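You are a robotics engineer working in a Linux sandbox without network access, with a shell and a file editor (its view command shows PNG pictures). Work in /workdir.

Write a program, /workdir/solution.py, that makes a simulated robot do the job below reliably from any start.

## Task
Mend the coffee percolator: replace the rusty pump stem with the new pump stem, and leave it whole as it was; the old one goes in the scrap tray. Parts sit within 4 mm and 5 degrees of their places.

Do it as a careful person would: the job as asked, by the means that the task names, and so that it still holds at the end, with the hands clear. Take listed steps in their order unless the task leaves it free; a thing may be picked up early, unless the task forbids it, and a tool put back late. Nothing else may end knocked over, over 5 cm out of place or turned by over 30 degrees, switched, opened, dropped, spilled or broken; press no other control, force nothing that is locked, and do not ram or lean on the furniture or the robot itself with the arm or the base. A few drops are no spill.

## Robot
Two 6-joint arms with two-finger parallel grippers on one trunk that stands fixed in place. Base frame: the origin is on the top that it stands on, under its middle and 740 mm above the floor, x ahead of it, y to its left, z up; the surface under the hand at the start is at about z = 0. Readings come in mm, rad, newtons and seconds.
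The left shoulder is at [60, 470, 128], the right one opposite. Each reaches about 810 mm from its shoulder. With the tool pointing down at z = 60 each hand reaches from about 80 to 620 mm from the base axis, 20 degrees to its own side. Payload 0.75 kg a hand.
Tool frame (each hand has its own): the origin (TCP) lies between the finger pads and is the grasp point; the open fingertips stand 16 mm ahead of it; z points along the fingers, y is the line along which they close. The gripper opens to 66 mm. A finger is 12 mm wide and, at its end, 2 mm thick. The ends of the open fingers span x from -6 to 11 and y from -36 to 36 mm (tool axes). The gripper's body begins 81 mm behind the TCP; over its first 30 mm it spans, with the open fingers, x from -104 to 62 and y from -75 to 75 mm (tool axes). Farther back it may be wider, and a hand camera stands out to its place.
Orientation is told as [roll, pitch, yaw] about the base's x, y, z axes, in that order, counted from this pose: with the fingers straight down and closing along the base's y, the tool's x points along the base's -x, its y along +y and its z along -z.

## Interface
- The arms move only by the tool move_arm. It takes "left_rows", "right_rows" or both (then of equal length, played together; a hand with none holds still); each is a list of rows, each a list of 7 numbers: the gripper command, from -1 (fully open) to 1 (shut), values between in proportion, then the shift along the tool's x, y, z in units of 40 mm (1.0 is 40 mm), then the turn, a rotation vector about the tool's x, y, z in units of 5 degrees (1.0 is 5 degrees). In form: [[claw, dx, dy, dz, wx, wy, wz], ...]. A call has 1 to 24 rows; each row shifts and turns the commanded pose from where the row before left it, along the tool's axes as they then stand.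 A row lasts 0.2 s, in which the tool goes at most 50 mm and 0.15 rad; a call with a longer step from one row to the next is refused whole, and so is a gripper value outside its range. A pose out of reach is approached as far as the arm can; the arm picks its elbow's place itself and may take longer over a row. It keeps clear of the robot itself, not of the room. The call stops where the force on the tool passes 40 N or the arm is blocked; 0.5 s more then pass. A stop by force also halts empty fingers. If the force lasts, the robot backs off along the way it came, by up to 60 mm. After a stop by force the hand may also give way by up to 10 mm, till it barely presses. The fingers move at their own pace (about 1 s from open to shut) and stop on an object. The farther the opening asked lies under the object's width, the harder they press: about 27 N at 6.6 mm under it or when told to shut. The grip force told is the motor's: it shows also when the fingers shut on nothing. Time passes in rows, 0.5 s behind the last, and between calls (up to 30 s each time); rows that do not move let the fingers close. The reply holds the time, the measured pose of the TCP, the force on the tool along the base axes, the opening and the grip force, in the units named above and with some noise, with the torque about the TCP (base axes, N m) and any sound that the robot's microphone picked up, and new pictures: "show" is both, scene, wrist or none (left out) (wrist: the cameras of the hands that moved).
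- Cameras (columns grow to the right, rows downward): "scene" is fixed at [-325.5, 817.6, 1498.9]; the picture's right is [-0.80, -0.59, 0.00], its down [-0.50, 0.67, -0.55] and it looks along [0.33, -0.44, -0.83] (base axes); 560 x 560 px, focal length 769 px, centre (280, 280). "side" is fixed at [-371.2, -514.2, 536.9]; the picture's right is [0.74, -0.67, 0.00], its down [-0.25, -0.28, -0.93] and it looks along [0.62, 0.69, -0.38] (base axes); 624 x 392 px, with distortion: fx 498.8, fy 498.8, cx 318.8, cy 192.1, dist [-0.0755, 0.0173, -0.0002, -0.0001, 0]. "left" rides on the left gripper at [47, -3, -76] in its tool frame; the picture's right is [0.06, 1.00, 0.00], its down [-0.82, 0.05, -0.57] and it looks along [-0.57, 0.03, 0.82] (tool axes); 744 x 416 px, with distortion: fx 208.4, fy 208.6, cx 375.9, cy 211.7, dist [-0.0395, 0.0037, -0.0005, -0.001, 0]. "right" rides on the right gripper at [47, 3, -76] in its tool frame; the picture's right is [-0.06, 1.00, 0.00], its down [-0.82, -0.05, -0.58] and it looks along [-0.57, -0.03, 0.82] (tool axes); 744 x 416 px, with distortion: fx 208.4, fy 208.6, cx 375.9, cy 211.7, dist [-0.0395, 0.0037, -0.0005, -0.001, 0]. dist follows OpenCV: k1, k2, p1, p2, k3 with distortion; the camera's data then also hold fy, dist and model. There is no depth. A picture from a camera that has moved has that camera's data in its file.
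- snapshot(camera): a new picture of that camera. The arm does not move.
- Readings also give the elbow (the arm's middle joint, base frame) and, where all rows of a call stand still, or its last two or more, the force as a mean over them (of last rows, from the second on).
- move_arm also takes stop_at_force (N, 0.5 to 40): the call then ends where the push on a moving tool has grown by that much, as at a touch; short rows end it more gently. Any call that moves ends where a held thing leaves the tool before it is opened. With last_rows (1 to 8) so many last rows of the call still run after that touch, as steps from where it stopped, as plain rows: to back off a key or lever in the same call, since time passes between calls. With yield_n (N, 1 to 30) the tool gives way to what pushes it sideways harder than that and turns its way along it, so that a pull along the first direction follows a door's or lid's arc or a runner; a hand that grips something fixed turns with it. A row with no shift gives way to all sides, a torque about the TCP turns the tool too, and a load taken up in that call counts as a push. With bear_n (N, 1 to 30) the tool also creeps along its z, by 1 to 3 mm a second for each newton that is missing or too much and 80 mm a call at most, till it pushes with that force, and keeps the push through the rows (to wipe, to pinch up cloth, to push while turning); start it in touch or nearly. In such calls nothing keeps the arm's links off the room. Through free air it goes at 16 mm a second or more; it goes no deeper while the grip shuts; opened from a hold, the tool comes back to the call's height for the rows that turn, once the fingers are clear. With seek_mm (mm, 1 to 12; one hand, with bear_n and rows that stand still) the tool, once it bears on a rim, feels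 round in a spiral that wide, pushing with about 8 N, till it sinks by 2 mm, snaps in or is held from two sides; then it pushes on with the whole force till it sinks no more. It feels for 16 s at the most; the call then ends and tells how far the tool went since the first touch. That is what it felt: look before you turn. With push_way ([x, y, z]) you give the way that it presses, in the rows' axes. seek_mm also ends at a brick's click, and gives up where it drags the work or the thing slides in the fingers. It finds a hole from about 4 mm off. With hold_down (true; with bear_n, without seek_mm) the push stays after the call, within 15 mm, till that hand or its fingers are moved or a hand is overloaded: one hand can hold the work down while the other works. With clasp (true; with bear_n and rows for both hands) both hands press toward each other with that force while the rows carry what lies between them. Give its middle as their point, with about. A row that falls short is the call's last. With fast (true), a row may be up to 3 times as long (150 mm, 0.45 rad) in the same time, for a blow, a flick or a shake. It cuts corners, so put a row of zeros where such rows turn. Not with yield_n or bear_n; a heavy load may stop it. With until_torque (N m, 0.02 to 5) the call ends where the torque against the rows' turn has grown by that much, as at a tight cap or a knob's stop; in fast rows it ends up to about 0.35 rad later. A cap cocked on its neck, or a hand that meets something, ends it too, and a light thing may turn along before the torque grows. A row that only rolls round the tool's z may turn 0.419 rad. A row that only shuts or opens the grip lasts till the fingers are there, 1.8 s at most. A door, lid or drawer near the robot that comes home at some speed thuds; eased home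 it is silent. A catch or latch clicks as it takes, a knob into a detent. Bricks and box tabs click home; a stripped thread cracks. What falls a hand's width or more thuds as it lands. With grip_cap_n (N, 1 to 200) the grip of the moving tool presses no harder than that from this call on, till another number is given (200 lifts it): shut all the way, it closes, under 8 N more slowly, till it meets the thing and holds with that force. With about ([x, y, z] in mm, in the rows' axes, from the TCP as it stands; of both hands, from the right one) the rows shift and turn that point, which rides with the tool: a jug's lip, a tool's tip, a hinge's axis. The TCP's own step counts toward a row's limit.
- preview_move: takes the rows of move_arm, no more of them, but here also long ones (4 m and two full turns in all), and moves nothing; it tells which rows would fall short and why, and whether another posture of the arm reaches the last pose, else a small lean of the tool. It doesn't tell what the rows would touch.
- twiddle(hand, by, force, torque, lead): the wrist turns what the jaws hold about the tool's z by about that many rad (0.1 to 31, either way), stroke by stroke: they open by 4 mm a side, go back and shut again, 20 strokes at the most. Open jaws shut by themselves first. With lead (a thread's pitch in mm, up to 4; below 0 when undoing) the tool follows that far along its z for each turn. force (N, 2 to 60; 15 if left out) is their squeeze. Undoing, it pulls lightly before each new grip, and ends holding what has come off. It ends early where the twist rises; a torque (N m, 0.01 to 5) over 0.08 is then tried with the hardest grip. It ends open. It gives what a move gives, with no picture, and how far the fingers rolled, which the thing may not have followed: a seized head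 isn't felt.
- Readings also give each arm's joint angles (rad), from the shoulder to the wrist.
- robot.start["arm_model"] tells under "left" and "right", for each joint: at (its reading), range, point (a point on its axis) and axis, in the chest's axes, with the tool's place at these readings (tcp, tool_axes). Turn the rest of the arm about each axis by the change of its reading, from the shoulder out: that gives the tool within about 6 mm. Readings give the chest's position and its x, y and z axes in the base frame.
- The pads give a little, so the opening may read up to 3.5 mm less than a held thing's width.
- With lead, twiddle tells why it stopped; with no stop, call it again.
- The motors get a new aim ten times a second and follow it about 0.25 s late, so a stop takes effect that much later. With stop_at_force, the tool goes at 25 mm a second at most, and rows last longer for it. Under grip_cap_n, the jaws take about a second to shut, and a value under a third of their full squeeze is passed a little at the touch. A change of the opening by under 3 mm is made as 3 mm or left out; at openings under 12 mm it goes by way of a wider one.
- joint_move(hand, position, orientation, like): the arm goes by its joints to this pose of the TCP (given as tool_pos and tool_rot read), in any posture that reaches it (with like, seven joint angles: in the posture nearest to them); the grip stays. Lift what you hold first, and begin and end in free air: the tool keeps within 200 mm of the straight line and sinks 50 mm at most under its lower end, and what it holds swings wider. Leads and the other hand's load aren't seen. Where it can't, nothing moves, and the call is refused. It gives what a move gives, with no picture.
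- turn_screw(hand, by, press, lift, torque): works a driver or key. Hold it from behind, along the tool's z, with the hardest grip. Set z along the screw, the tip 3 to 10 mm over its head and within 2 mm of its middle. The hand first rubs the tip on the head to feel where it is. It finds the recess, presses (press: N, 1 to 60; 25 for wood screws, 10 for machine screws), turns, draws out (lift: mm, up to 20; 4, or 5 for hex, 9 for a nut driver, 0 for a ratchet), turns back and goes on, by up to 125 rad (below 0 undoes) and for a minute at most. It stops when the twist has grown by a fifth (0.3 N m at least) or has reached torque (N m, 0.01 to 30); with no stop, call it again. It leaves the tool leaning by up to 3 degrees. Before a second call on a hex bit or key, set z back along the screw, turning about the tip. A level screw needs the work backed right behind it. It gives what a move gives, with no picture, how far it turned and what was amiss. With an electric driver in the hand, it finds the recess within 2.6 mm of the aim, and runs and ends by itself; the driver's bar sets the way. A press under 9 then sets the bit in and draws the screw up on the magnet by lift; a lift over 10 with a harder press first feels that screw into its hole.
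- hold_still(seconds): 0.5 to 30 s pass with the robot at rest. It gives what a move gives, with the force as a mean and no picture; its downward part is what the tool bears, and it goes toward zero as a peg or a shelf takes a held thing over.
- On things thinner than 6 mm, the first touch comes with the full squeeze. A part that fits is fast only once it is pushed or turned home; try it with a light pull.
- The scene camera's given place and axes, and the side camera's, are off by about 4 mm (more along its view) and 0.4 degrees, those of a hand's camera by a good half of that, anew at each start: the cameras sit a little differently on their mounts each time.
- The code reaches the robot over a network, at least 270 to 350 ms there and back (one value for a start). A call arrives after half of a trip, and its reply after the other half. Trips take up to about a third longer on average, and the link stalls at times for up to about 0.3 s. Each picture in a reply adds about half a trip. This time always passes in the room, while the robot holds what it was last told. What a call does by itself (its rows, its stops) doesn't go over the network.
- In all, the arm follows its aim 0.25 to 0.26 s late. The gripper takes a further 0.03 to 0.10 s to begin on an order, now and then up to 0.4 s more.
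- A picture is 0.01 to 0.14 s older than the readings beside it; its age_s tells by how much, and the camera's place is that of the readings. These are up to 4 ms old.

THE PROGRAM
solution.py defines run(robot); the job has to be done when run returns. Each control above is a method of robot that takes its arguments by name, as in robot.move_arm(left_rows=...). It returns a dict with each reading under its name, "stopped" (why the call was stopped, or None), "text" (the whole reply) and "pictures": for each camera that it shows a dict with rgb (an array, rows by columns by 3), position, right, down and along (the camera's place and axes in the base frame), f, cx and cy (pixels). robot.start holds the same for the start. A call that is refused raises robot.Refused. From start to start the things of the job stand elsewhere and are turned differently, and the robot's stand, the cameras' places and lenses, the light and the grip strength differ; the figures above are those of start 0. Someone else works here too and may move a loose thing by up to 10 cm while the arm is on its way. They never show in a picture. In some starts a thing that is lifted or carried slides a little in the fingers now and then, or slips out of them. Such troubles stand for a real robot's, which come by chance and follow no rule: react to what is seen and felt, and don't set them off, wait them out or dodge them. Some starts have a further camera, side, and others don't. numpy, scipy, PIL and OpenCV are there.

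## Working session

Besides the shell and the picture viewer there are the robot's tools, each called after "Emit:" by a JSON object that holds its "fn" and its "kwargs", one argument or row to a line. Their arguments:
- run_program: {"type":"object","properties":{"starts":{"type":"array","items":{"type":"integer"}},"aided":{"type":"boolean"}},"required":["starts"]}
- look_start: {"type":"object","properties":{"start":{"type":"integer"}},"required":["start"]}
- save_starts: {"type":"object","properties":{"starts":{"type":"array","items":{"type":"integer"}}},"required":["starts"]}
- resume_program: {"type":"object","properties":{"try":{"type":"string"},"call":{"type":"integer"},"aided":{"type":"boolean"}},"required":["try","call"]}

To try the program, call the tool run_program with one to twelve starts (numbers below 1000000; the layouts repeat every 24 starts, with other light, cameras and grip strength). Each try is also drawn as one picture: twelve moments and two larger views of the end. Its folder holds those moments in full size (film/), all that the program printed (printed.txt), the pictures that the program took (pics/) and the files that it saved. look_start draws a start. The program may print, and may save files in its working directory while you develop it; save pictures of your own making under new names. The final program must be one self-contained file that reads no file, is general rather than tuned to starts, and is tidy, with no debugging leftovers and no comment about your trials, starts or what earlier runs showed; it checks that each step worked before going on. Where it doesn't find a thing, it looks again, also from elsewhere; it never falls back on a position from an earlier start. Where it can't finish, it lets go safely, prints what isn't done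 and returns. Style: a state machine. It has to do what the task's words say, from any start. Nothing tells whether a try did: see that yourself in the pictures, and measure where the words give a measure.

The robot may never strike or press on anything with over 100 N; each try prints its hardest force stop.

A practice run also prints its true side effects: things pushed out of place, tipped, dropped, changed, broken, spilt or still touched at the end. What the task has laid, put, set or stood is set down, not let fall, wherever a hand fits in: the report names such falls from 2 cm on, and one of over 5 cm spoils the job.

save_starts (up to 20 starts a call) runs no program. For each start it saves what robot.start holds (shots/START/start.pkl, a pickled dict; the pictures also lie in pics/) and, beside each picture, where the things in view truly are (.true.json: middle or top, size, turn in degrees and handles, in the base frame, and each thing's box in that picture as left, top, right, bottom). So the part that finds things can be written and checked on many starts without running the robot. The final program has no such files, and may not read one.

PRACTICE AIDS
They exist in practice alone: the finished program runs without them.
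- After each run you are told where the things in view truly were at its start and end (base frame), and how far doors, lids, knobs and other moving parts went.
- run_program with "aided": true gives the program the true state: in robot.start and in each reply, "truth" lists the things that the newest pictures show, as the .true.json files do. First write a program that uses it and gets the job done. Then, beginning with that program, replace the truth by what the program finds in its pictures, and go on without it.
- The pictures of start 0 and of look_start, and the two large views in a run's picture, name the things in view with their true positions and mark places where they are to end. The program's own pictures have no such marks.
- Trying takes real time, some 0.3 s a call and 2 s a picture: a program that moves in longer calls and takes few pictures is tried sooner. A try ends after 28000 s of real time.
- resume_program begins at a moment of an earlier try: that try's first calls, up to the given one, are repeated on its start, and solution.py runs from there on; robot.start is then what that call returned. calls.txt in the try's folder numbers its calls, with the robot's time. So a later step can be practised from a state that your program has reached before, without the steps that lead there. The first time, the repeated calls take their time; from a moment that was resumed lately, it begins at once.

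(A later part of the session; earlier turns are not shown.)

```bash
cd /workdir && ls && wc -l src/* && cat src/00_head.py src/10_view.py src/20_parts.py
```

```text
__pycache__
dev
pics
runs
shots
solution.py
src
start0
   81 src/00_head.py
  146 src/10_view.py
  173 src/20_parts.py
   71 src/25_find.py
  234 src/30_arm.py
   63 src/35_things.py
  514 src/40_job.py
 1282 total
"""Mend the coffee percolator: swap its rusty pump stem for the new one.

Lid, spreader and basket are lifted out and parked on the table, the rusty stem
is stood in the scrap tray, and the percolator is built up again round the new
stem. The arms are soft and their readings are off by millimetres and degrees,
so every grasp and every fit is guided by the hand's own camera.

Lengths are in mm, in the base frame.
"""
from collections import defaultdict, namedtuple
from dataclasses import dataclass
from enum import Enum
from functools import partial
from typing import Callable

import cv2
import numpy as np
from scipy import ndimage
from scipy.spatial.transform import Rotation

UP = np.array([0.0, 0.0, 1.0])


def unit(v):
    return v / np.linalg.norm(v, axis=-1, keepdims=True)


def turn(rotvec):
    return Rotation.from_rotvec(rotvec).as_matrix()


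def turn_onto(a, b):
    """The shortest rotation that takes direction a onto direction b."""
    axis = np.cross(a, b)
    sine = np.linalg.norm(axis)
    return turn(axis * np.arctan2(sine, a @ b) / sine) if sine > 1e-9 else np.eye(3)


def angle_between(a, b):
    return np.degrees(np.arccos(np.clip(a @ b, -1.0, 1.0)))


def apart(a, b):
    """Distance seen from above."""
    return np.linalg.norm(np.asarray(a)[..., :2] - np.asarray(b)[..., :2], axis=-1)


def at_height(place, z):
    return np.array([place[0], place[1], z], float)


def ramp(value, zero, one):
    return np.clip((value - zero) / (one - zero), 0.0, 1.0)


def grid(middle, reach, step):
    """Points on the table's plane, in a square round middle."""
    steps = np.arange(-round(reach / step), round(reach / step) + 1) * float(step)
    return np.stack(np.meshgrid(middle[0] + steps, middle[1] + steps, 0.0, indexing="ij"), -1).reshape(-1, 3)


def circle(radius, count, z=0.0):
    a = np.arange(count) * 2 * np.pi / count
    return np.stack([radius * np.cos(a), radius * np.sin(a), np.full(count, z)], -1)


class Pose(namedtuple("Pose", "foot axis")):
    """Where a round part is: the middle of its underside, and its axis."""

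    def point(self, height):
        return self.foot + height * self.axis

    def place(self, points):
        return points @ turn_onto(UP, self.axis).T + self.foot

    def lean(self):
        return angle_between(self.axis, UP)


def upright(place, z=0.0):
    return Pose(at_height(place, z), UP)


# ---------------------------------------------------------------- pictures

class View:
    """A picture together with the place and axes of its camera."""

    def __init__(self, picture, position=None, axes=None):
        self.rgb = np.asarray(picture["rgb"], np.float32)[..., :3] / 255
        self.position = np.array(picture["position"], float) if position is None else position
        self.axes = self.axes_of(picture) if axes is None else axes
        self.focal = np.array([picture["f"], picture.get("fy", picture["f"])], float)
        self.centre = np.array([picture["cx"], picture["cy"]], float)
        self.dist = np.array(picture.get("dist", np.zeros(5)), float)
        self.clear = np.ones(self.rgb.shape[:2], np.uint8)
        self.discs = []
        self._maps = {}

    @staticmethod
    def axes_of(picture):
        u, _, vt = np.linalg.svd(np.array([picture[k] for k in ("right", "down", "along")], float))
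        return u @ vt

    def pixel(self, points):
        c = (points - self.position) @ self.axes.T
        depth = np.maximum(c[..., 2], 1e-3)
        x, y = c[..., 0] / depth, c[..., 1] / depth
        k1, k2, p1, p2, k3 = self.dist
        r2 = np.minimum(x * x + y * y, 7.0)
        gain = 1 + r2 * (k1 + r2 * (k2 + r2 * k3))
        u = x * gain + 2 * p1 * x * y + p2 * (r2 + 2 * x * x)
        v = y * gain + p1 * (r2 + 2 * y * y) + 2 * p2 * x * y
        return np.stack([u, v], -1) * self.focal + self.centre

    def undistorted(self, pixels):
        """The rays through pixels, in the camera's axes."""
        if not len(pixels):
            return np.zeros((0, 3))
        (fx, fy), (cx, cy) = self.focal, self.centre
        matrix = np.array([[fx, 0, cx], [0, fy, cy], [0, 0, 1]])
        flat = cv2.undistortPointsIter(np.asarray(pixels, float).reshape(-1, 1, 2), matrix, self.dist,
                                       None, None, (cv2.TERM_CRITERIA_COUNT, 20, 0))[:, 0]
        return unit(np.c_[flat, np.ones(len(flat))])

    def lookup(self, image, pixels):
        """Nearest-pixel values; outside the picture, those of its border."""
        rows, cols = image.shape[:2]
        return image[np.clip(np.rint(pixels[..., 1]), 0, rows - 1).astype(int),
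                     np.clip(np.rint(pixels[..., 0]), 0, cols - 1).astype(int)]

    def shows(self, points, pixels, discs=()):
        """Which points lie in the picture, behind neither a finger nor a disc."""
        rows, cols = self.clear.shape
        seen = ((pixels > 2) & (pixels < (cols - 3, rows - 3))).all(-1) & (self.lookup(self.clear, pixels) > 0)
        return seen & self.unhidden(self.position, points, [*self.discs, *discs])

    @staticmethod
    def unhidden(eye, points, discs):
        seen, lines = np.ones(points.shape[:-1], bool), points - eye
        for middle, normal, radius in discs:
            share = ((middle - eye) @ normal) / (lines @ normal + 1e-9)
            off = np.linalg.norm(eye + lines * share[..., None] - middle, axis=-1)
            seen &= ~((share > 0) & (share < 0.995) & (off < radius))
        return seen

    def colour(self, name):
        """How surely each pixel is table, metal, blue, red, rust or lit at all, from 0 to 1."""
        if name not in self._maps:
            soft = cv2.GaussianBlur(self.rgb, (0, 0), 0.7)
            r, g, b = np.log(soft + 0.03).transpose(2, 0, 1)
            light, yellow, red = soft.max(2), (r + g) / 2 - b, r - g
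            sample = (yellow > 0.35) & (red > -0.2) & (red < 0.3) & (light > 0.3) & (self.clear > 0)
            if sample.sum() > 2000:
                red, share = red - np.median(red[sample]), yellow / np.median(yellow[sample])
            else:
                share = yellow / 0.65
            neutral = ramp(abs(red), 0.26, 0.16)
            self._maps.update(
                table=ramp(share, 0.55, 0.78) * ramp(abs(red), 0.18, 0.1) * ramp(light, 0.14, 0.22),
                metal=ramp(share, 0.75, 0.5) * ramp(yellow, -0.5, -0.3) * neutral * ramp(light, 0.14, 0.24),
                blue=ramp(b - r, 0.3, 0.55) * ramp(b - g, 0.08, 0.25),
                red=ramp(red, 0.3, 0.55),
                rust=ramp(red, 0.12, 0.3) * ramp(light, 0.08, 0.16),
                lit=ramp(light, 0.14, 0.26))
        return self._maps[name]

    def share(self, name, points):
        """The share of a colour over the last axis of points, and how many of them are in view."""
        pixels = self.pixel(points)
        seen = self.shows(points, pixels)
        return (self.lookup(self.colour(name), pixels) * seen).mean(-1), seen.mean(-1)

    def slopes(self, blur):
        """Colour slopes along columns and rows, relative to the local brightness."""
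        if blur not in self._maps:
            soft = cv2.GaussianBlur(self.rgb, (0, 0), blur)
            scale = blur / (soft.mean(2, keepdims=True) + 0.12)
            self._maps[blur] = np.stack([np.gradient(soft, axis=1) * scale, np.gradient(soft, axis=0) * scale], 2)
        return self._maps[blur]

    def dark_spots(self):
        """The rays to small dark spots, such as perforations."""
        if "spots" not in self._maps:
            blob = ndimage.gaussian_laplace(np.log(self.rgb.mean(2) + 0.03), 1.1)
            peak = (blob == ndimage.maximum_filter(blob, 3)) & (blob > 0.05) & (self.clear > 0)
            v, u = np.add(np.nonzero(peak[1:-1, 1:-1]), 1)
            left, right, above, below = blob[v, u - 1], blob[v, u + 1], blob[v - 1, u], blob[v + 1, u]
            bend_u, bend_v = left + right - 2 * blob[v, u] - 1e-9, above + below - 2 * blob[v, u] - 1e-9
            pixels = np.c_[u + 0.5 * (left - right) / bend_u, v + 0.5 * (above - below) / bend_v]
            self._maps["spots"] = self.undistorted(pixels[(bend_u / bend_v > 0.4) & (bend_u / bend_v < 2.5)])
        return self._maps["spots"] @ self.axes

    def edges(self, pixels, normals, senses, reach):
        """For each pixel, how far along its normal the nearest strong edge lies (else NaN).

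        A sense is the way the colour changes along the normal; zeros take any change."""
        steps = np.arange(-reach - 1.0, reach + 1.01, 0.5)
        line = pixels[:, None] + steps[None, :, None] * normals[:, None]
        side = (normals[:, ::-1] * (1, -1))[:, None]
        profile = 0
        for k in (-1.0, 0.0, 1.0):
            at = (line + k * side).astype(np.float32)
            profile = profile + cv2.remap(self.rgb, at[..., 0], at[..., 1], cv2.INTER_CUBIC,
                                          borderMode=cv2.BORDER_REPLICATE) / 3
        change = ndimage.gaussian_filter1d(profile, 1.2, axis=1, order=1, mode="nearest") * 2
        slope = np.where(senses.any(1)[:, None], np.einsum("nsc,nc->ns", change, senses),
                         np.linalg.norm(change, axis=2))
        strength = slope / (profile.mean(2) + 0.12)
        peak = (slope[:, 1:-1] >= slope[:, :-2]) & (slope[:, 1:-1] > slope[:, 2:])
        merit = np.sqrt(np.maximum(strength[:, 1:-1], 0)) * peak / (1 + 0.5 * (steps[1:-1] / reach) ** 2)
        n, best = np.arange(len(pixels)), merit.argmax(1) + 1
        a, b, c = slope[n, best - 1], slope[n, best], slope[n, best + 1]
        found = peak[n, best - 1] & (strength[n, best] > 0.045)
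        return np.where(found, steps[best] + 0.25 * (a - c) / np.minimum(a - 2 * b + c, -1e-9), np.nan)


def robust_step(predict, state, misses, prior, spread, scale):
    """One Gauss-Newton step that leaves outliers aside. predict(state) is to grow by misses."""
    now = predict(state)
    slope = np.stack([(predict(state + step) - now) / step.sum() for step in np.diag(spread * 1e-3)], 1)
    change = np.zeros(len(state))
    for _ in range(5):
        weight = 1 / (1 + ((misses - slope @ change) / scale) ** 2) ** 2
        normal = slope.T @ (slope * weight[:, None]) + np.diag(spread ** -2.0)
        change = np.linalg.solve(normal, slope.T @ (weight * misses) + (prior - state) / spread ** 2)
    return state + change, misses - slope @ change


# ---------------------------------------------------------------- the parts and their outlines

ANY = np.zeros(3)
LIGHTER = np.full(3, 0.58)
UNRED = np.array([-0.9, -0.4, 0.0])
NEAR_SIDE, FAR_SIDE = (-0.7, 0.7), (1.5, 4.8)

# An edge round the axis. sense: how the colour changes outward; arc: the angles that show, 0 facing the camera.
Ring = namedtuple("Ring", "radius height count sense arc", defaults=(ANY, (0, 2 * np.pi)))
# The two sides of a round rod.
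Rod = namedtuple("Rod", "radius low high count")


class Shape(namedtuple("Shape", "radius height rings rods holes solids", defaults=((), None, ()))):
    """holes: (height, radii of the circles of holes); solids: (height, radius) of discs that hide things."""

    def outline(self, pose, eye):
        """Points on the edges, the way outward at each, the edges' tangents, senses and numbers."""
        to_eye = eye - pose.foot
        toward = unit(to_eye - (to_eye @ pose.axis) * pose.axis + (1e-6, 0, 0))
        across = np.cross(pose.axis, toward)
        pieces = []
        for ring in self.rings:
            a = np.linspace(*ring.arc, 2 * ring.count + 1)[1::2, None]
            out, tangent = np.cos(a) * toward + np.sin(a) * across, np.cos(a) * across - np.sin(a) * toward
            pieces.append((pose.point(ring.height) + ring.radius * out, out, tangent, ring.sense))
        for rod in self.rods:
            out = np.repeat([across, -across], rod.count, 0)
            heights = np.tile(np.linspace(rod.low, rod.high, rod.count), 2)[:, None]
            pieces.append((pose.point(heights) + rod.radius * out, out, np.tile(pose.axis, (len(out), 1)), ANY))
        columns = [(p, out, tangent, np.tile(sense, (len(p), 1)), np.full(len(p), number))
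                   for number, (p, out, tangent, sense) in enumerate(pieces)]
        return [np.concatenate(column) for column in zip(*columns)]

    def discs(self, pose, margin=0.0):
        return [(pose.point(height), pose.axis, radius + margin) for height, radius in self.solids]


POT = Shape(58.0, 125.0, [Ring(53.8, 125, 120), Ring(49.9, 125, 60), Ring(57.8, 1, 20, ANY, NEAR_SIDE)],
            solids=[(125, 53.3)])
LID = Shape(54.5, 49.0, [Ring(54.5, 8, 140)], solids=[(8, 54.0), (25, 11), (35, 14), (44, 12)])
SPREADER = Shape(45.0, 15.0, [Ring(45.1, 3, 110), Ring(9.3, 15, 20), Ring(5.5, 15, 16, LIGHTER)],
                 holes=(3, 15 + 4.81 * np.arange(6)), solids=[(3, 44.6), (9, 9), (15, 5)])
BASKET = Shape(44.0, 40.0, [Ring(44, 40, 110), Ring(40.8, 40, 50), Ring(8.6, 40, 20), Ring(5.4, 40, 16, LIGHTER)],
               holes=(3, 13 + 4.8 * np.arange(6)), solids=[(0, 42), (20, 43), (39, 43.5)])
STEM = Shape(25.0, 118.0, [Ring(25, 2, 60), Ring(11, 56, 30), Ring(4.6, 116.5, 24, ANY, FAR_SIDE)],
             [Rod(4.5, 64, 112, 10)], solids=[(2, 24.5), (55, 10.8)] + [(h, 4.2) for h in (*range(60, 115, 5), 116)])
STEM_IN_POT = STEM._replace(rings=[Ring(4.6, 116.5, 40, UNRED, FAR_SIDE), Ring(11, 56, 24, UNRED)],
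                            rods=[Rod(4.5, 80, 114, 8)])

# How far a part may be from where it is expected: sideways and in height (mm), and in lean (degrees).
Slack = namedtuple("Slack", "reach height lean")
# support: the share of the visible outline that lies on edges; points, holes: how many edge points and holes agree.
Sighting = namedtuple("Sighting", "pose support points holes")


def outline_in(view, shape, pose):
    """The outline's points, with their pixels, normals, senses and edge numbers, and which ones show."""
    points, out, tangents, senses, numbers = shape.outline(pose, view.position)
    pixels = view.pixel(points)
    normals = unit(view.pixel(points + 0.01 * tangents) - pixels)[:, ::-1] * (1, -1)
    normals *= np.sign(((view.pixel(points + 0.01 * out) - pixels) * normals).sum(1))[:, None]
    return points, pixels, normals, senses, numbers, view.shows(points, pixels, shape.discs(pose))


def match_outline(view, shape, pose, shifts, blur):
    """For each shift of the pose, how well the outline lies on edges of the picture."""
    points, _, normals, senses, _, _ = outline_in(view, shape, pose)
    keep = np.nonzero(View.unhidden(view.position, points, shape.discs(pose)))[0][::2]
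    moved, normals, senses = points[keep] + shifts[:, None], normals[keep], senses[keep]
    pixels = view.pixel(moved)
    slopes = view.lookup(view.slopes(blur), pixels)
    across = slopes[..., 0, :] * normals[:, :1] + slopes[..., 1, :] * normals[:, 1:]
    along = np.linalg.norm(slopes[..., 0, :] * normals[:, 1:] - slopes[..., 1, :] * normals[:, :1], axis=-1)
    edge = np.where(senses.any(1), (across * senses).sum(-1), np.linalg.norm(across, axis=-1))
    seen = view.shows(moved, pixels)
    return (np.tanh(np.maximum(edge - 1.5 * along, 0) / 0.15) * seen).sum(1) / (seen.sum(1) + 0.15 * len(keep))


def hole_radii(view, rays, pose, height):
    """How far from the axis the rays meet the perforated face."""
    middle = pose.point(height)
    reach = ((middle - view.position) @ pose.axis) / np.minimum(rays @ pose.axis, -1e-3)
    return np.linalg.norm(view.position + rays * reach[:, None] - middle, axis=1)


def fit_outline(view, shape, pose, expected, slack, reaches):
    """Draw the outline onto the picture's edges, which are sought within ever fewer pixels."""
    pivot, frame = shape.rings[0].height, turn_onto(UP, expected.axis)

    def pose_of(state):
        axis = frame @ unit(np.r_[state[3:], 1.0])
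        return Pose(state[:3] - pivot * axis, axis)

    slant = pose.axis @ frame
    state = np.r_[pose.point(pivot), slant[:2] / slant[2]]
    prior = np.r_[state[:2], expected.point(pivot)[2], 0.0, 0.0]
    spread = np.r_[30.0, 30.0, slack.height, np.radians([slack.lean] * 2)]
    rays = np.zeros((0, 3))
    for reach in reaches:
        _, pixels, normals, senses, _, seen = outline_in(view, shape, pose_of(state))
        if seen.sum() < 12:
            return Sighting(pose, 0.0, 0, 0)
        misses = np.full(len(seen), np.nan)
        misses[seen] = view.edges(pixels[seen], normals[seen], senses[seen], reach)
        used = np.isfinite(misses)
        wanted = misses[used]
        scale = view.focal[0] / np.linalg.norm(state[:3] - view.position)
        if shape.holes and reach <= 2:
            height, radii = shape.holes
            off = radii - hole_radii(view, view.dark_spots(), pose_of(state), height)[:, None]
            off = off[np.arange(len(off)), abs(off).argmin(1)]
            rays, wanted = view.dark_spots()[abs(off) < 2], np.r_[wanted, scale * off[abs(off) < 2]]

        def predict(s):
            p = pose_of(s)
            along = (view.pixel(shape.outline(p, view.position)[0][used]) * normals[used]).sum(1)
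            return np.r_[along, scale * hole_radii(view, rays, p, shape.holes[0])] if len(rays) else along

        state, left = robust_step(predict, state, wanted, prior, spread, max(0.8, 0.6 * reach))
    points = int((abs(left[:used.sum()]) < 1.0).sum())
    support = points / max(seen.sum(), 0.2 * len(seen))
    return Sighting(pose_of(state), support, points, int((abs(left[used.sum():]) < 0.45).sum()))


def leaning(pose, degrees, pivot):
    """The pose, and the same leant all round by each of these angles, about the height pivot."""
    turns = [np.radians(angle) * way for angle in degrees for way in circle(1.0, 8) @ turn_onto(UP, pose.axis).T]
    axes = [pose.axis] + [turn(rotvec) @ pose.axis for rotvec in turns]
    return [Pose(pose.point(pivot) - pivot * axis, axis) for axis in axes]


def merit(sighting):
    return sighting.points * sighting.support + sighting.holes


def sharpen(view, shape, sighting, expected, slack):
    """Edges that lie close together may have been mistaken for each other: try other heights, leans and places."""
    pivot, shifts, starts = shape.rings[0].height, grid((0, 0), 4, 1), []
    middle = sighting.pose.point(pivot)
    line = view.position - middle
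    for z in expected.point(pivot)[2] + np.linspace(-1, 1, 5) * slack.height:
        level = Pose(middle + line * (z - middle[2]) / line[2] - pivot * expected.axis, expected.axis)
        for pose in leaning(level, [slack.lean], pivot):
            scores = match_outline(view, shape, pose, shifts, 1.0)
            starts.append((scores.max(), Pose(pose.foot + shifts[scores.argmax()], pose.axis)))
    poses = [sighting.pose] + [pose for _, pose in sorted(starts, key=lambda start: -start[0])[:4]]
    if sighting.support < 0.85:
        poses += [Pose(sighting.pose.foot + shift, sighting.pose.axis) for shift in circle(4.0, 8)]
    return max([sighting] + [fit_outline(view, shape, p, expected, slack, (4, 3, 2, 1.5, 1.5)) for p in poses], key=merit)


def sight(view, shape, guesses, slack):
    """Find a part within the slack of one of the guessed poses."""
    step = float(np.clip(slack.reach / 12, 1.0, 4.0))
    size = view.focal[0] / np.linalg.norm(guesses[0].point(shape.rings[0].height) - view.position)
    blur = float(np.clip(np.round(step * size), 2, 6) / 2)
    shifts, starts = grid((0, 0), slack.reach, step), []
    for guess in guesses:
        scores = match_outline(view, shape, guess, shifts, blur)
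        starts += [(score, Pose(guess.foot + shift, guess.axis), guess)
                   for score, shift in peaks(shifts, scores, -1, 2 * step + 1)]
    found = [(fit_outline(view, shape, guesses[0], guesses[0], slack, (2, 1.5, 1.5)), guesses[0])]
    for _, pose, guess in sorted(starts, key=lambda start: -start[0])[:3 + min(len(guesses) // 4, 7)]:
        found.append((fit_outline(view, shape, pose, guess, slack, (5, 3, 2, 1.5)), guess))
    best, guess = max(found, key=lambda f: merit(f[0]))
    if max(slack.height, slack.lean) > 2:
        best = sharpen(view, shape, best, guess, slack)
    if 0.4 < best.support < 0.85:
        best = sharpen(view, shape, best, guess, slack)
    return best
```

```bash
cd /workdir && cat src/25_find.py src/30_arm.py
```

```text
# ---------------------------------------------------------------- rough finding, by colour, in any camera

def facing(view, places, offsets):
    """Points given as (toward the camera, across, up) from each place."""
    toward = unit((view.position - places) * (1, 1, 0) + (1e-6, 0, 0))
    across = np.cross(UP, toward)
    offsets = np.asarray(offsets, float)
    return places[:, None] + offsets[:, :1] * toward[:, None] + offsets[:, 1:2] * across[:, None] + offsets[:, 2:] * UP


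def pot_score(view, places):
    body = np.concatenate([circle(47, 8, z) for z in (8, 45, 85, 120)])
    beside = [(0, y, z) for y in (-72, 72) for z in (30, 70, 120)] + [(-68, y, 140) for y in (-30, 0, 30)]
    before = [(72, 0, 0), (64, 35, 0), (64, -35, 0)]
    blue, _ = view.share("blue", facing(view, places, body))
    table, _ = view.share("table", facing(view, places, body))
    spill, _ = view.share("blue", facing(view, places, beside + before))
    ground, _ = view.share("table", facing(view, places, beside + before))
    return blue * (1 + 0.5 * ground - 1.5 * spill) - table


def tray_score(view, places):
    red, _ = view.share("red", places[:, None] + np.r_[circle(30, 8, 10), circle(62, 16, 15)])
    spill, _ = view.share("red", places[:, None] + circle(125, 16, 15))
    return red - spill


def flat_score(view, places, colours, radius, height):
    """A round patch of these colours, with the table all round it."""
    patch = places[:, None] + np.r_[circle(0.45 * radius, 6, height), circle(0.78 * radius, 12, height)]
    rim = facing(view, places, np.r_[circle(radius + 11, 12), circle(radius + 24, 12)])
    inside = np.minimum(sum(view.share(name, patch)[0] for name in colours), 1.0)
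    spill = sum(view.share(name, rim)[0] for name in colours)
    return inside * (0.4 + 0.6 * view.share("table", rim)[0]) - spill


def stem_score(view, places, colours):
    top = places[:, None] + np.r_[circle(7, 4, 56), circle(1, 2, 117)]
    return flat_score(view, places, colours, 25, 4) * (0.75 + 0.25 * sum(view.share(c, top)[0] for c in colours))


def tray_middle(view, place):
    """The middle of the tray, if a hand's camera shows most of it near place."""
    places = grid(place, 210, 5) + 15 * UP
    red = (view.share("red", places[:, None])[0] > 0.5).reshape(2 * (int(np.sqrt(len(places))),))
    red = ndimage.binary_opening(red)
    patches = (ndimage.label(ndimage.binary_dilation(red, iterations=6))[0] * red).ravel()
    if not patches.any():
        return None
    largest = places[patches == np.bincount(patches)[1:].argmax() + 1]
    middle, sides, _ = cv2.minAreaRect(largest[:, :2].astype(np.float32))
    return middle if 110 < min(sides) and max(sides) < 220 else None


def in_tray(view, pose, radius):
    red, shown = view.share("red", pose.foot + circle(radius + 10, 24))
    return red > 0.5 * shown


def peaks(places, scores, least, spacing, count=3):
    """The best places that are well apart, as (score, place)."""
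    scores, found = scores.copy(), []
    while len(found) < count and scores.max() > least:
        best = scores.argmax()
        near = apart(places, places[best]) < spacing
        top = near & (scores > 0.92 * scores[best])
        found.append((scores[best], places[top].mean(0)))
        scores[near] = -np.inf
    return found


# ---------------------------------------------------------------- one arm with its hand and camera

FINGERS_DOWN = np.diag([-1.0, 1.0, -1.0])
FULL_OPENING = 66.0
# The outline of a finger as its camera sees it, in tool axes, with y counted from the pad.
FINGER = np.array([[15.07, 18.36, -18.69], [9.06, 0.09, 16.04], [-0.95, -0.15, 15.4], [-23.72, 6.27, -45.63]])
FINGER_BACK = np.array([[-24.0, 8.0, -70.0], [25.0, 90.0, -62.0], [24.0, 62.0, -40.0], [18.0, 30.0, -27.0]])
# The hand's bulk as balls (x, y, z, radius); those of a finger with y counted from the pad.
FINGER_BALLS = np.array([[4, 2, 11, 5], [3, 5, -5, 10], [0, 10, -25, 16], [0, 20, -52, 27]], float)
BODY_BALLS = np.array([[x, y, -96, 15] for x in range(-89, 48, 17) for y in range(-60, 61, 20)] + [[50, 0, -84, 22]], float)

# What was learnt at a place: how the hand is truly turned against its readings, and the table's height in them.
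Bearing = namedtuple("Bearing", "place skew floor")


class Trouble(Exception):
    """A step did not work."""


def clearance(tcp, axes, opening, posts):
    """How near the hand comes to upright posts (x, y, radius, top)."""
    finger = FINGER_BALLS + (0, opening / 2, 0, 0)
    balls = np.r_[finger, finger * (1, -1, 1, 1), BODY_BALLS]
    middles = (tcp + balls[:, :3] @ axes.T)[:, None]
    beside, above = apart(middles, posts) - posts[:, 2], middles[..., 2] - posts[:, 3]
    gaps = np.where((beside > 0) & (above > 0), np.hypot(beside, above), np.maximum(beside, above))
    return (gaps - balls[:, 3:]).min()


class Arm:
    """Poses are those read, but turned about the TCP by the hand's skew, so that upright things look upright."""

    def __init__(self, robot, side):
        self.robot, self.side = robot, side
        model = robot.start["arm_model"][side]
        joints = np.array(model["point"], float)
        self.shoulder = joints[1] + robot.start["chest position"]
        self.length = np.linalg.norm(joints[3] - joints[1]) + np.linalg.norm(joints[5] - joints[3])
        self.hand_length = np.linalg.norm(model["tcp"] - joints[5])
        self.home = self.shoulder + (230, 0, 190)
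        self.skew, self.floor, self.bearings = np.eye(3), 0.0, []
        self.lens = self.lens_axes = None
        self.lens_measured = self.loaded = False
        self.claw = -1.0
        self.read(robot.start)
        self.aim = (self.tcp, self.read_axes)

    def read(self, reply):
        self.tcp = np.array(reply[self.side + "_tool_pos"], float)
        self.read_axes = Rotation.from_euler("xyz", reply[self.side + "_tool_rot"]).as_matrix() @ FINGERS_DOWN
        self.opening = reply[self.side + "_grip_width"]

    @property
    def axes(self):
        return self.read_axes @ self.skew

    def to_hand(self, pose):
        return Pose(self.axes.T @ (pose.foot - self.tcp), self.axes.T @ pose.axis)

    def from_hand(self, pose):
        return Pose(self.tcp + self.axes @ pose.foot, self.axes @ pose.axis)

    # -- seeing

    def look(self):
        """A picture from the hand's camera, with the fingers masked."""
        picture = self.play([self.still_row()], show="wrist")["pictures"][self.side]
        if not self.lens_measured:
            self.lens = self.read_axes.T @ (picture["position"] - self.tcp)
            self.lens_axes = View.axes_of(picture) @ self.read_axes
            self.measure_lens(picture)
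        view = View(picture, self.lens, self.lens_axes)
        for sign in (-1, 1):
            corners = (np.r_[FINGER, FINGER_BACK] + (0, self.opening / 2, 0)) * (1, sign, 1)
            cv2.fillPoly(view.clear, [np.rint(view.pixel(corners)).astype(np.int32)], 0)
        view.clear = cv2.erode(view.clear, np.ones((7, 7), np.uint8))
        return self.orient(view)

    def orient(self, view):
        view.position, view.axes = self.tcp + self.axes @ self.lens, self.lens_axes @ self.axes.T
        return view

    def measure_lens(self, picture):
        """Mend the camera's place on the hand, from where it sees the fingers."""
        view = View(picture, self.lens, self.lens_axes)
        sides = np.diff(FINGER, axis=0)
        points = (FINGER[:-1, None] + sides[:, None] * np.linspace(0.12, 0.88, 12)[:, None]).reshape(-1, 3)
        points, tangents = points + (0, self.opening / 2, 0), np.repeat(sides, 12, 0)
        points, tangents = np.r_[points * (1, -1, 1), points], np.r_[tangents * (1, -1, 1), tangents]
        error = np.zeros(3)
        for reach in (16, 12, 8, 5, 3, 2):
            pixels = view.pixel(points - error)
            normals = unit(view.pixel(points - error + 0.01 * tangents) - pixels)[:, ::-1] * (1, -1)
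            normals[len(points) // 2:] *= -1
            misses = view.edges(pixels, normals, np.tile(LIGHTER, (len(points), 1)), reach)
            used = np.isfinite(misses)
            error, left = robust_step(lambda e: (view.pixel(points[used] - e) * normals[used]).sum(1), error,
                                      misses[used], np.zeros(3), np.full(3, 3.0), max(0.8, 0.6 * reach))
        if (abs(left) < 0.8).sum() > 0.7 * len(points):
            self.lens, self.lens_measured = self.lens + error, True

    def level(self, view, pose, height):
        """Learn from a thing known to stand upright at this height over the table; returns its mended pose."""
        in_hand = self.to_hand(pose)
        self.skew = self.read_axes.T @ turn_onto(pose.axis, UP) @ self.axes
        pose = self.from_hand(in_hand)
        self.floor = pose.foot[2] - height
        self.bearings = [b for b in self.bearings if apart(b.place, pose.foot) > 60]
        self.bearings.append(Bearing(pose.foot, self.skew, self.floor))
        self.orient(view)
        return pose

    def recall(self, place):
        """Take up what was learnt nearest to a place."""
        if self.bearings:
            _, self.skew, self.floor = min(self.bearings, key=lambda b: apart(b.place, place))

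    # -- reach

    def attitude(self, place, tilt, swing=0.0):
        """Tool axes with the fingers leaning by tilt degrees away from the shoulder, then swung about the vertical."""
        way = np.asarray(place)[:2] - self.shoulder[:2]
        heading = np.degrees(np.arctan2(way[1], way[0])) + swing
        return Rotation.from_euler("yz", [-tilt, heading], degrees=True).as_matrix() @ FINGERS_DOWN

    def wrist(self, tcp, axes):
        return tcp - self.hand_length * axes[:, 2] - self.shoulder

    def reaches(self, tcp, axes):
        """Whether the elbow stays bent, the wrist in front of the shoulder and the hand within the wrist's range."""
        wrist = self.wrist(tcp, axes)
        span = np.linalg.norm(wrist)
        if span > self.length - 18 or wrist @ unit((tcp - self.shoulder) * (1, 1, 0)) < 140:
            return False
        slope = np.arcsin(wrist[2] / span) - np.arccos(span / self.length)
        forearm = np.cos(slope) * unit(wrist * (1, 1, 0)) + np.sin(slope) * UP
        return angle_between(forearm, axes[:, 2]) < 119

    def within_reach(self, tcp, axes):
        """The nearest place to tcp, at the same height, that the wrist can serve."""
        wrist = self.wrist(tcp, axes)
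        room = np.sqrt(max((self.length - 8) ** 2 - wrist[2] ** 2, 0))
        return tcp - unit(wrist * (1, 1, 0)) * max(np.linalg.norm(wrist[:2]) - room, 0)

    def viewpoint(self, place, axes, z):
        """Where the TCP has to be, at height z, for its camera to have place well in view."""
        lens, line = axes @ self.lens, axes @ (-0.21, 0.0, 0.98)
        return at_height(place - lens + line * (z + lens[2] - place[2]) / line[2], z)

    # -- moving

    def still_row(self):
        return [self.claw, 0, 0, 0, 0, 0, 0]

    def rows_to(self, tcp, read_axes, pace):
        (start, axes), rows = self.aim, []
        twist = Rotation.from_matrix(axes.T @ read_axes).as_rotvec()
        count = int(max(1, np.ceil(np.linalg.norm(tcp - start) / pace), np.ceil(np.linalg.norm(twist) / 0.11)))
        for k in range(count):
            shift = (axes @ turn(twist * k / count)).T @ (tcp - start) / count
            rows.append([self.claw, *(shift / 40).tolist(), *(np.degrees(twist) / count / 5).tolist()])
        self.aim = (tcp, read_axes)
        return rows

    def play(self, rows, show="none", **options):
        """Run rows and return the last reply. Any stop but an expected touch is trouble."""
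        for first in range(0, len(rows), 24):
            reply = self.robot.move_arm(**{self.side + "_rows": rows[first:first + 24]}, show=show, **options)
            self.read(reply)
            stopped = reply["stopped"] or ""
            if stopped or "short" in reply["text"]:
                self.aim = (self.tcp, self.read_axes)
                if options and "as much as was asked" in stopped:
                    break
                raise Trouble(f"the {self.side} arm {stopped or 'fell short'}")
        if self.loaded and self.opening < 3:
            raise Trouble(f"the {self.side} hand lost what it held")
        return reply

    def follow(self, poses, pace):
        self.play([row for tcp, axes in poses for row in self.rows_to(self.within_reach(tcp, axes), axes, pace)])

    def travel(self, tcp, axes, over, pace=36.0):
        """Up to the height over, across, and down to tcp."""
        self.recall(tcp)
        (here, turned), read_axes = self.aim, axes @ self.skew.T
        poses = [(at_height(here, over), turned)] if here[2] < over - 5 else []
        poses += [(at_height(tcp, over), read_axes)] if tcp[2] < over - 5 else []
        self.follow(poses + [(tcp, read_axes)], pace)

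    def rise(self, z):
        if self.aim[0][2] < z:
            self.follow([(at_height(self.aim[0], z), self.aim[1])], 14.0)

    def nudge(self, shift, axes=None):
        """Move by shift from where the hand is; the aim keeps its lead over the soft joints."""
        aim_axes = self.aim[1] if axes is None else axes @ self.axes.T @ self.aim[1]
        self.follow([(self.aim[0] + shift, aim_axes)], 10.0)

    def glide(self, point, goal, axes=None, within=1.5):
        """Bring a point of the hand down goal's axis to its foot, in ever shorter steps that each mend the course."""
        idle = 0
        for _ in range(16):
            miss = goal.foot - self.tcp - self.axes @ point
            left = -miss @ goal.axis
            aside = miss + left * goal.axis
            idle += left < 1
            if left < 1 and (np.linalg.norm(aside) < within or idle > 4):
                return
            if axes is not None and left > 12:
                self.nudge(aside + (self.axes - axes) @ point - (0.5 * left + 1.5) * goal.axis, axes)
            else:
                self.nudge(aside - np.clip(left, 0, 0.5 * max(left, 0) + 1.5) * goal.axis)
        raise Trouble(f"the {self.side} hand does not get down")

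    def feel_down(self, depth, force=7.0):
        """Sink by depth at the most; tells whether something was touched."""
        rows = self.rows_to(self.aim[0] - depth * UP, self.aim[1], 3.0)
        return bool(self.play(rows, stop_at_force=force)["stopped"])

    def set_opening(self, opening):
        self.claw = float(np.clip(1 - 2 * opening / FULL_OPENING, -1, 1))

    def grip(self, opening):
        self.loaded = False
        self.set_opening(opening)
        self.play([self.still_row()] * 2)
        return self.opening

    def go_home(self):
        if apart(self.tcp, self.home) > 30 or self.tcp[2] < self.home[2] - 40:
            self.travel(self.home, self.attitude(self.home, 10), over=max(self.aim[0][2], 270 if self.loaded else 230))
```

```bash
cd /workdir && cat src/35_things.py; cat dev/hook.py dev/build.sh dev/lib.py dev/sub.py
```

```text
# ---------------------------------------------------------------- what is known of the things and the table

Where = Enum("Where", "POT TABLE TRAY HAND LOST")
CLEAR = 160.0  # with its underside at this height a carried part passes over the open pot and a standing stem


@dataclass(eq=False)
class Thing:
    name: str
    shape: Shape
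    score: Callable         # how much places look like it from afar
    spread: float           # how far it stands out from its middle
    where: Where = Where.LOST
    pose: Pose = None       # where it was last seen; in the hand's axes while it is held


@dataclass(eq=False)
class Part(Thing):
    seat: float = 0.0       # height of its underside in the percolator
    mouth: float = 0.0      # height of its underside where it may first meet something on its way in
    grip: float = 0.0       # height of the TCP over its underside when it is held
    width: float = 0.0      # what the fingers then read
    opening: float = 0.0    # how wide they come for it
    seated: bool = False
    grasp: Pose = None      # its pose in the hand when it was taken, or after it last slid
    failures: int = 0


@dataclass
class Search:
    """How far the search for a thing has got."""
    rounds: int = 0
    leads: tuple = ()       # places still to be looked at in this round
    tried: tuple = ()


class Missing(Trouble):
    def __init__(self, thing):
        super().__init__(f"the {thing.name} is not where it was")
        self.thing = thing


class Table:
    """Where the pictures show bare table, and where something unknown may stand."""

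    def __init__(self, views, things):
        self.places = grid((250, 0), 700, 10)
        square = (int(np.sqrt(len(self.places))),) * 2
        bare = np.max([view.share("table", self.places[:, None])[0] for view in views], 0) > 0.5
        bare = ndimage.binary_closing(bare.reshape(square))
        known = np.min([apart(self.places, thing.pose.foot) - thing.spread for thing in things], 0) < 30
        unknown = ndimage.binary_opening(~bare & ~known.reshape(square), iterations=2)
        self.bare_round = ndimage.distance_transform_edt(bare).ravel() * 10
        self.open_round = ndimage.distance_transform_edt(~unknown) * 10
        border = self.places[(unknown & ~ndimage.binary_erosion(unknown)).ravel()]
        self.posts = np.c_[border[:, :2], np.tile((5.0, 265.0), (len(border), 1))]

    def openness(self, places):
        """How far places are from anything unknown."""
        cells = np.clip(np.rint((places - self.places[0]) / 10).astype(int), 0, len(self.open_round) - 1)
        return self.open_round[cells[..., 0], cells[..., 1]]


# ================= development hooks (not in the final file)
import pickle as _pk, traceback as _tb, sys as _sys
np.set_printoptions(suppress=True, precision=1, linewidth=220)
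_print = print
_log = open('log.txt', 'w')
def print(*a, **k):
    _print(*a, file=_log, flush=True)
    if a and str(a[0]).startswith(('Not done', 'Traceback', 'Done', 'Trouble')): _print(str(a[0]).replace('; the commanded pose is now the measured one', '')[:1500])
_S = dict(n=0, truth=None, t=0, calls=0, k=0)
def _name(shape):
    return next((k for k, v in globals().items() if v is shape and k.isupper()), '?')
_sight = sight
def sight(view, shape, guesses, slack):
    r = _sight(view, shape, guesses, slack)
    _S['k'] += 1; tag = '%03d' % _S['k']
    print(f'   #{tag} pic{getattr(view,"n","?")} {_name(shape)} r{slack.reach:.0f} g{len(guesses)} sup {r.support:.2f} n {r.points} h {r.holes} foot {r.pose.foot} d {r.pose.foot - guesses[0].foot} lean {np.degrees(r.pose.axis[:2])}')
    _pk.dump(dict(n=getattr(view,"n",None), position=view.position, axes=view.axes, clear=np.packbits(view.clear), discs=view.discs, shape=_name(shape), expected=tuple(guesses[0]), guesses=[tuple(g) for g in guesses], slack=tuple(slack), reach=slack.reach, result=tuple(r.pose), support=r.support, truth=_S['truth']), open(f'f_{tag}.pkl', 'wb'))
    return r
_vinit = View.__init__
def _vi(self, picture, *a, **k):
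    _vinit(self, picture, *a, **k)
    if '_n' not in picture:
        _S['n'] += 1; picture['_n'] = _S['n']
        _pk.dump({k: (x if k != 'rgb' else cv2.imencode('.png', np.ascontiguousarray(x))[1]) for k, x in picture.items()}, open('p_%03d.pkl' % _S['n'], 'wb'))
    self.n = picture['_n']
View.__init__ = _vi
def _true():
    return [(x['name'].split()[0][:5]+x['name'].split()[-1][:4], [int(c) for c in x['centre']], x['tilt']) for x in _S['truth'] or [] if 'centre' in x and x['name'] not in ('leaflet',)]
class _Robot:
    def __init__(s, r): s.r = r; s.start = r.start; s.Refused = r.Refused
    def __getattr__(s, name):
        f = getattr(s.r, name)
        def g(**k):
            o = f(**k)
            if name != 'preview_move': _S['calls'] += 1
            if 'truth' in o and o['truth']: _S['truth'] = o['truth']
            if 'time' in o: _S['t'] = o['time']; _S['o'] = o
            extra = [l for l in o['text'].split('\n') if not l.startswith(('time', 'left_', 'right_', 'chest', 'taken', 'truth', 'left joints', 'right joints', 'every row'))]
            if extra or o['stopped']: print('   !!', name, [e[:30] if e.endswith('as far along as the tool got') else e[:400] for e in extra])
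            return o
        return g
_play = Arm.play
def _pl(self, rows, **k):
    try: return _play(self, rows, **k)
    finally:
        if k.get('show') != 'wrist': print(f'  c{_S["calls"]} t{_S["t"]} {self.side[0]} n{len(rows)} tcp {self.tcp} lag {self.tcp - self.aim[0]} F {np.array(_S["o"][self.side + "_wrist_force"])} w {self.opening} rot {np.degrees(Rotation.from_matrix(self.read_axes @ self.aim[1].T).as_rotvec())} skew {np.degrees(Rotation.from_matrix(self.skew).as_rotvec())[:2]}')
Arm.play = _pl
def _wrap(name):
    f = getattr(Job, name)
    def g(self):
        if name != 'plan': print('>>', name.upper(), getattr(self.sought if name == 'search' else self.part, 'name', ''), self.arm.side, 'tilt', self.tilt, 'spot', self.spot)
        try: return f(self)
        finally:
            if name != 'plan' and _S['truth']: print('   TRUE', _true())
    setattr(Job, name, g)
for _n in State:
    if _n.name != 'END': _wrap(_n.name.lower())
_run = run
def run(robot):
    try: _run(_Robot(robot))
    except Exception: print(_tb.format_exc())
    import resource; print('RSS', resource.getrusage(resource.RUSAGE_SELF).ru_maxrss // 1024, 'cpu', resource.getrusage(resource.RUSAGE_SELF).ru_utime)
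#!/bin/bash
cd /workdir; cat src/*.py > solution.py; [ "$1" = final ] || cat dev/hook.py >> solution.py; python3 -m py_compile solution.py && wc -l solution.py
import glob, json, pickle, sys, os
from PIL import Image
for _f in sorted(glob.glob('/workdir/src/*.py')): exec(compile(open(_f).read(), _f, 'exec'))
np.set_printoptions(suppress=True, linewidth=200, precision=2)
def pic(f):
    j=json.load(open(f.replace('.png','.json'))); j['rgb']=np.array(Image.open(f).convert('RGB')); return j
def start(s): return pickle.load(open(f'/workdir/shots/{s}/start.pkl','rb'))
def truth(s):
    T={}
    for f in glob.glob(f'/workdir/shots/{s}/pics/*.true.json'):
        for x in json.load(open(f))['things']: T[x['name']]=x
    return T
def rot_of(rpy): return Rotation.from_euler('xyz', rpy).as_matrix() @ np.diag([-1.,1,-1])
def load_fit(run, k):
    d = run if run.startswith('/') else sorted(glob.glob(f'/workdir/runs/{run}*'))[0]
    f = pickle.load(open(f'{d}/f_{k:03d}.pkl','rb'))
    p = pickle.load(open(f'{d}/p_{f["n"]:03d}.pkl','rb')); p['rgb'] = cv2.imdecode(p['rgb'],1)
    v = View(p, f['position'], f['axes'])
    v.clear = np.unpackbits(f['clear'])[:v.clear.size].reshape(v.clear.shape); v.discs = f['discs']
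    f['expected'] = Pose(*f['expected']); f['result'] = Pose(*f['result'])
    return v, f
def overlay(view, shape, pose, size=420, gamma=0.7, pad=25):
    _, px, nr, se, _, seen = outline_in(view, shape, pose)
    lo = np.clip(px.min(0) - pad, 0, None).astype(int); hi = (px.max(0) + pad).astype(int)
    im = (np.clip(view.rgb, 0, 1) ** gamma * 255).astype(np.uint8)[lo[1]:hi[1], lo[0]:hi[0], ::-1]
    z = size / max(im.shape[:2]); im = cv2.resize(im, None, fx=z, fy=z, interpolation=cv2.INTER_CUBIC)
    for p, s in zip((px - lo + 0.5) * z - 0.5, seen):
        if s: cv2.circle(im, (int(p[0] * 8), int(p[1] * 8)), 8, (0, 255, 0), -1, cv2.LINE_AA, 3)
    return im
def sheet(ims, cols, labels=None, out='/workdir/pics/s.png'):
    h = max(i.shape[0] for i in ims); w = max(i.shape[1] for i in ims); rows = -(-len(ims)//cols)
    S = np.zeros((rows*h, min(cols,len(ims))*w, 3), np.uint8)
    for k, i in enumerate(ims):
        r, c = divmod(k, cols); S[r*h:r*h+i.shape[0], c*w:c*w+i.shape[1]] = i
        if labels: cv2.putText(S, str(labels[k]), (c*w+2, r*h+12), 0, 0.42, (255,0,255), 1)
    cv2.imwrite(out, S)
def sub(p, pairs):
    s=open(p).read()
    for a,b in pairs:
        assert s.count(a)==1,(p,a,s.count(a))
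        s=s.replace(a,b)
    open(p,'w').write(s)
```

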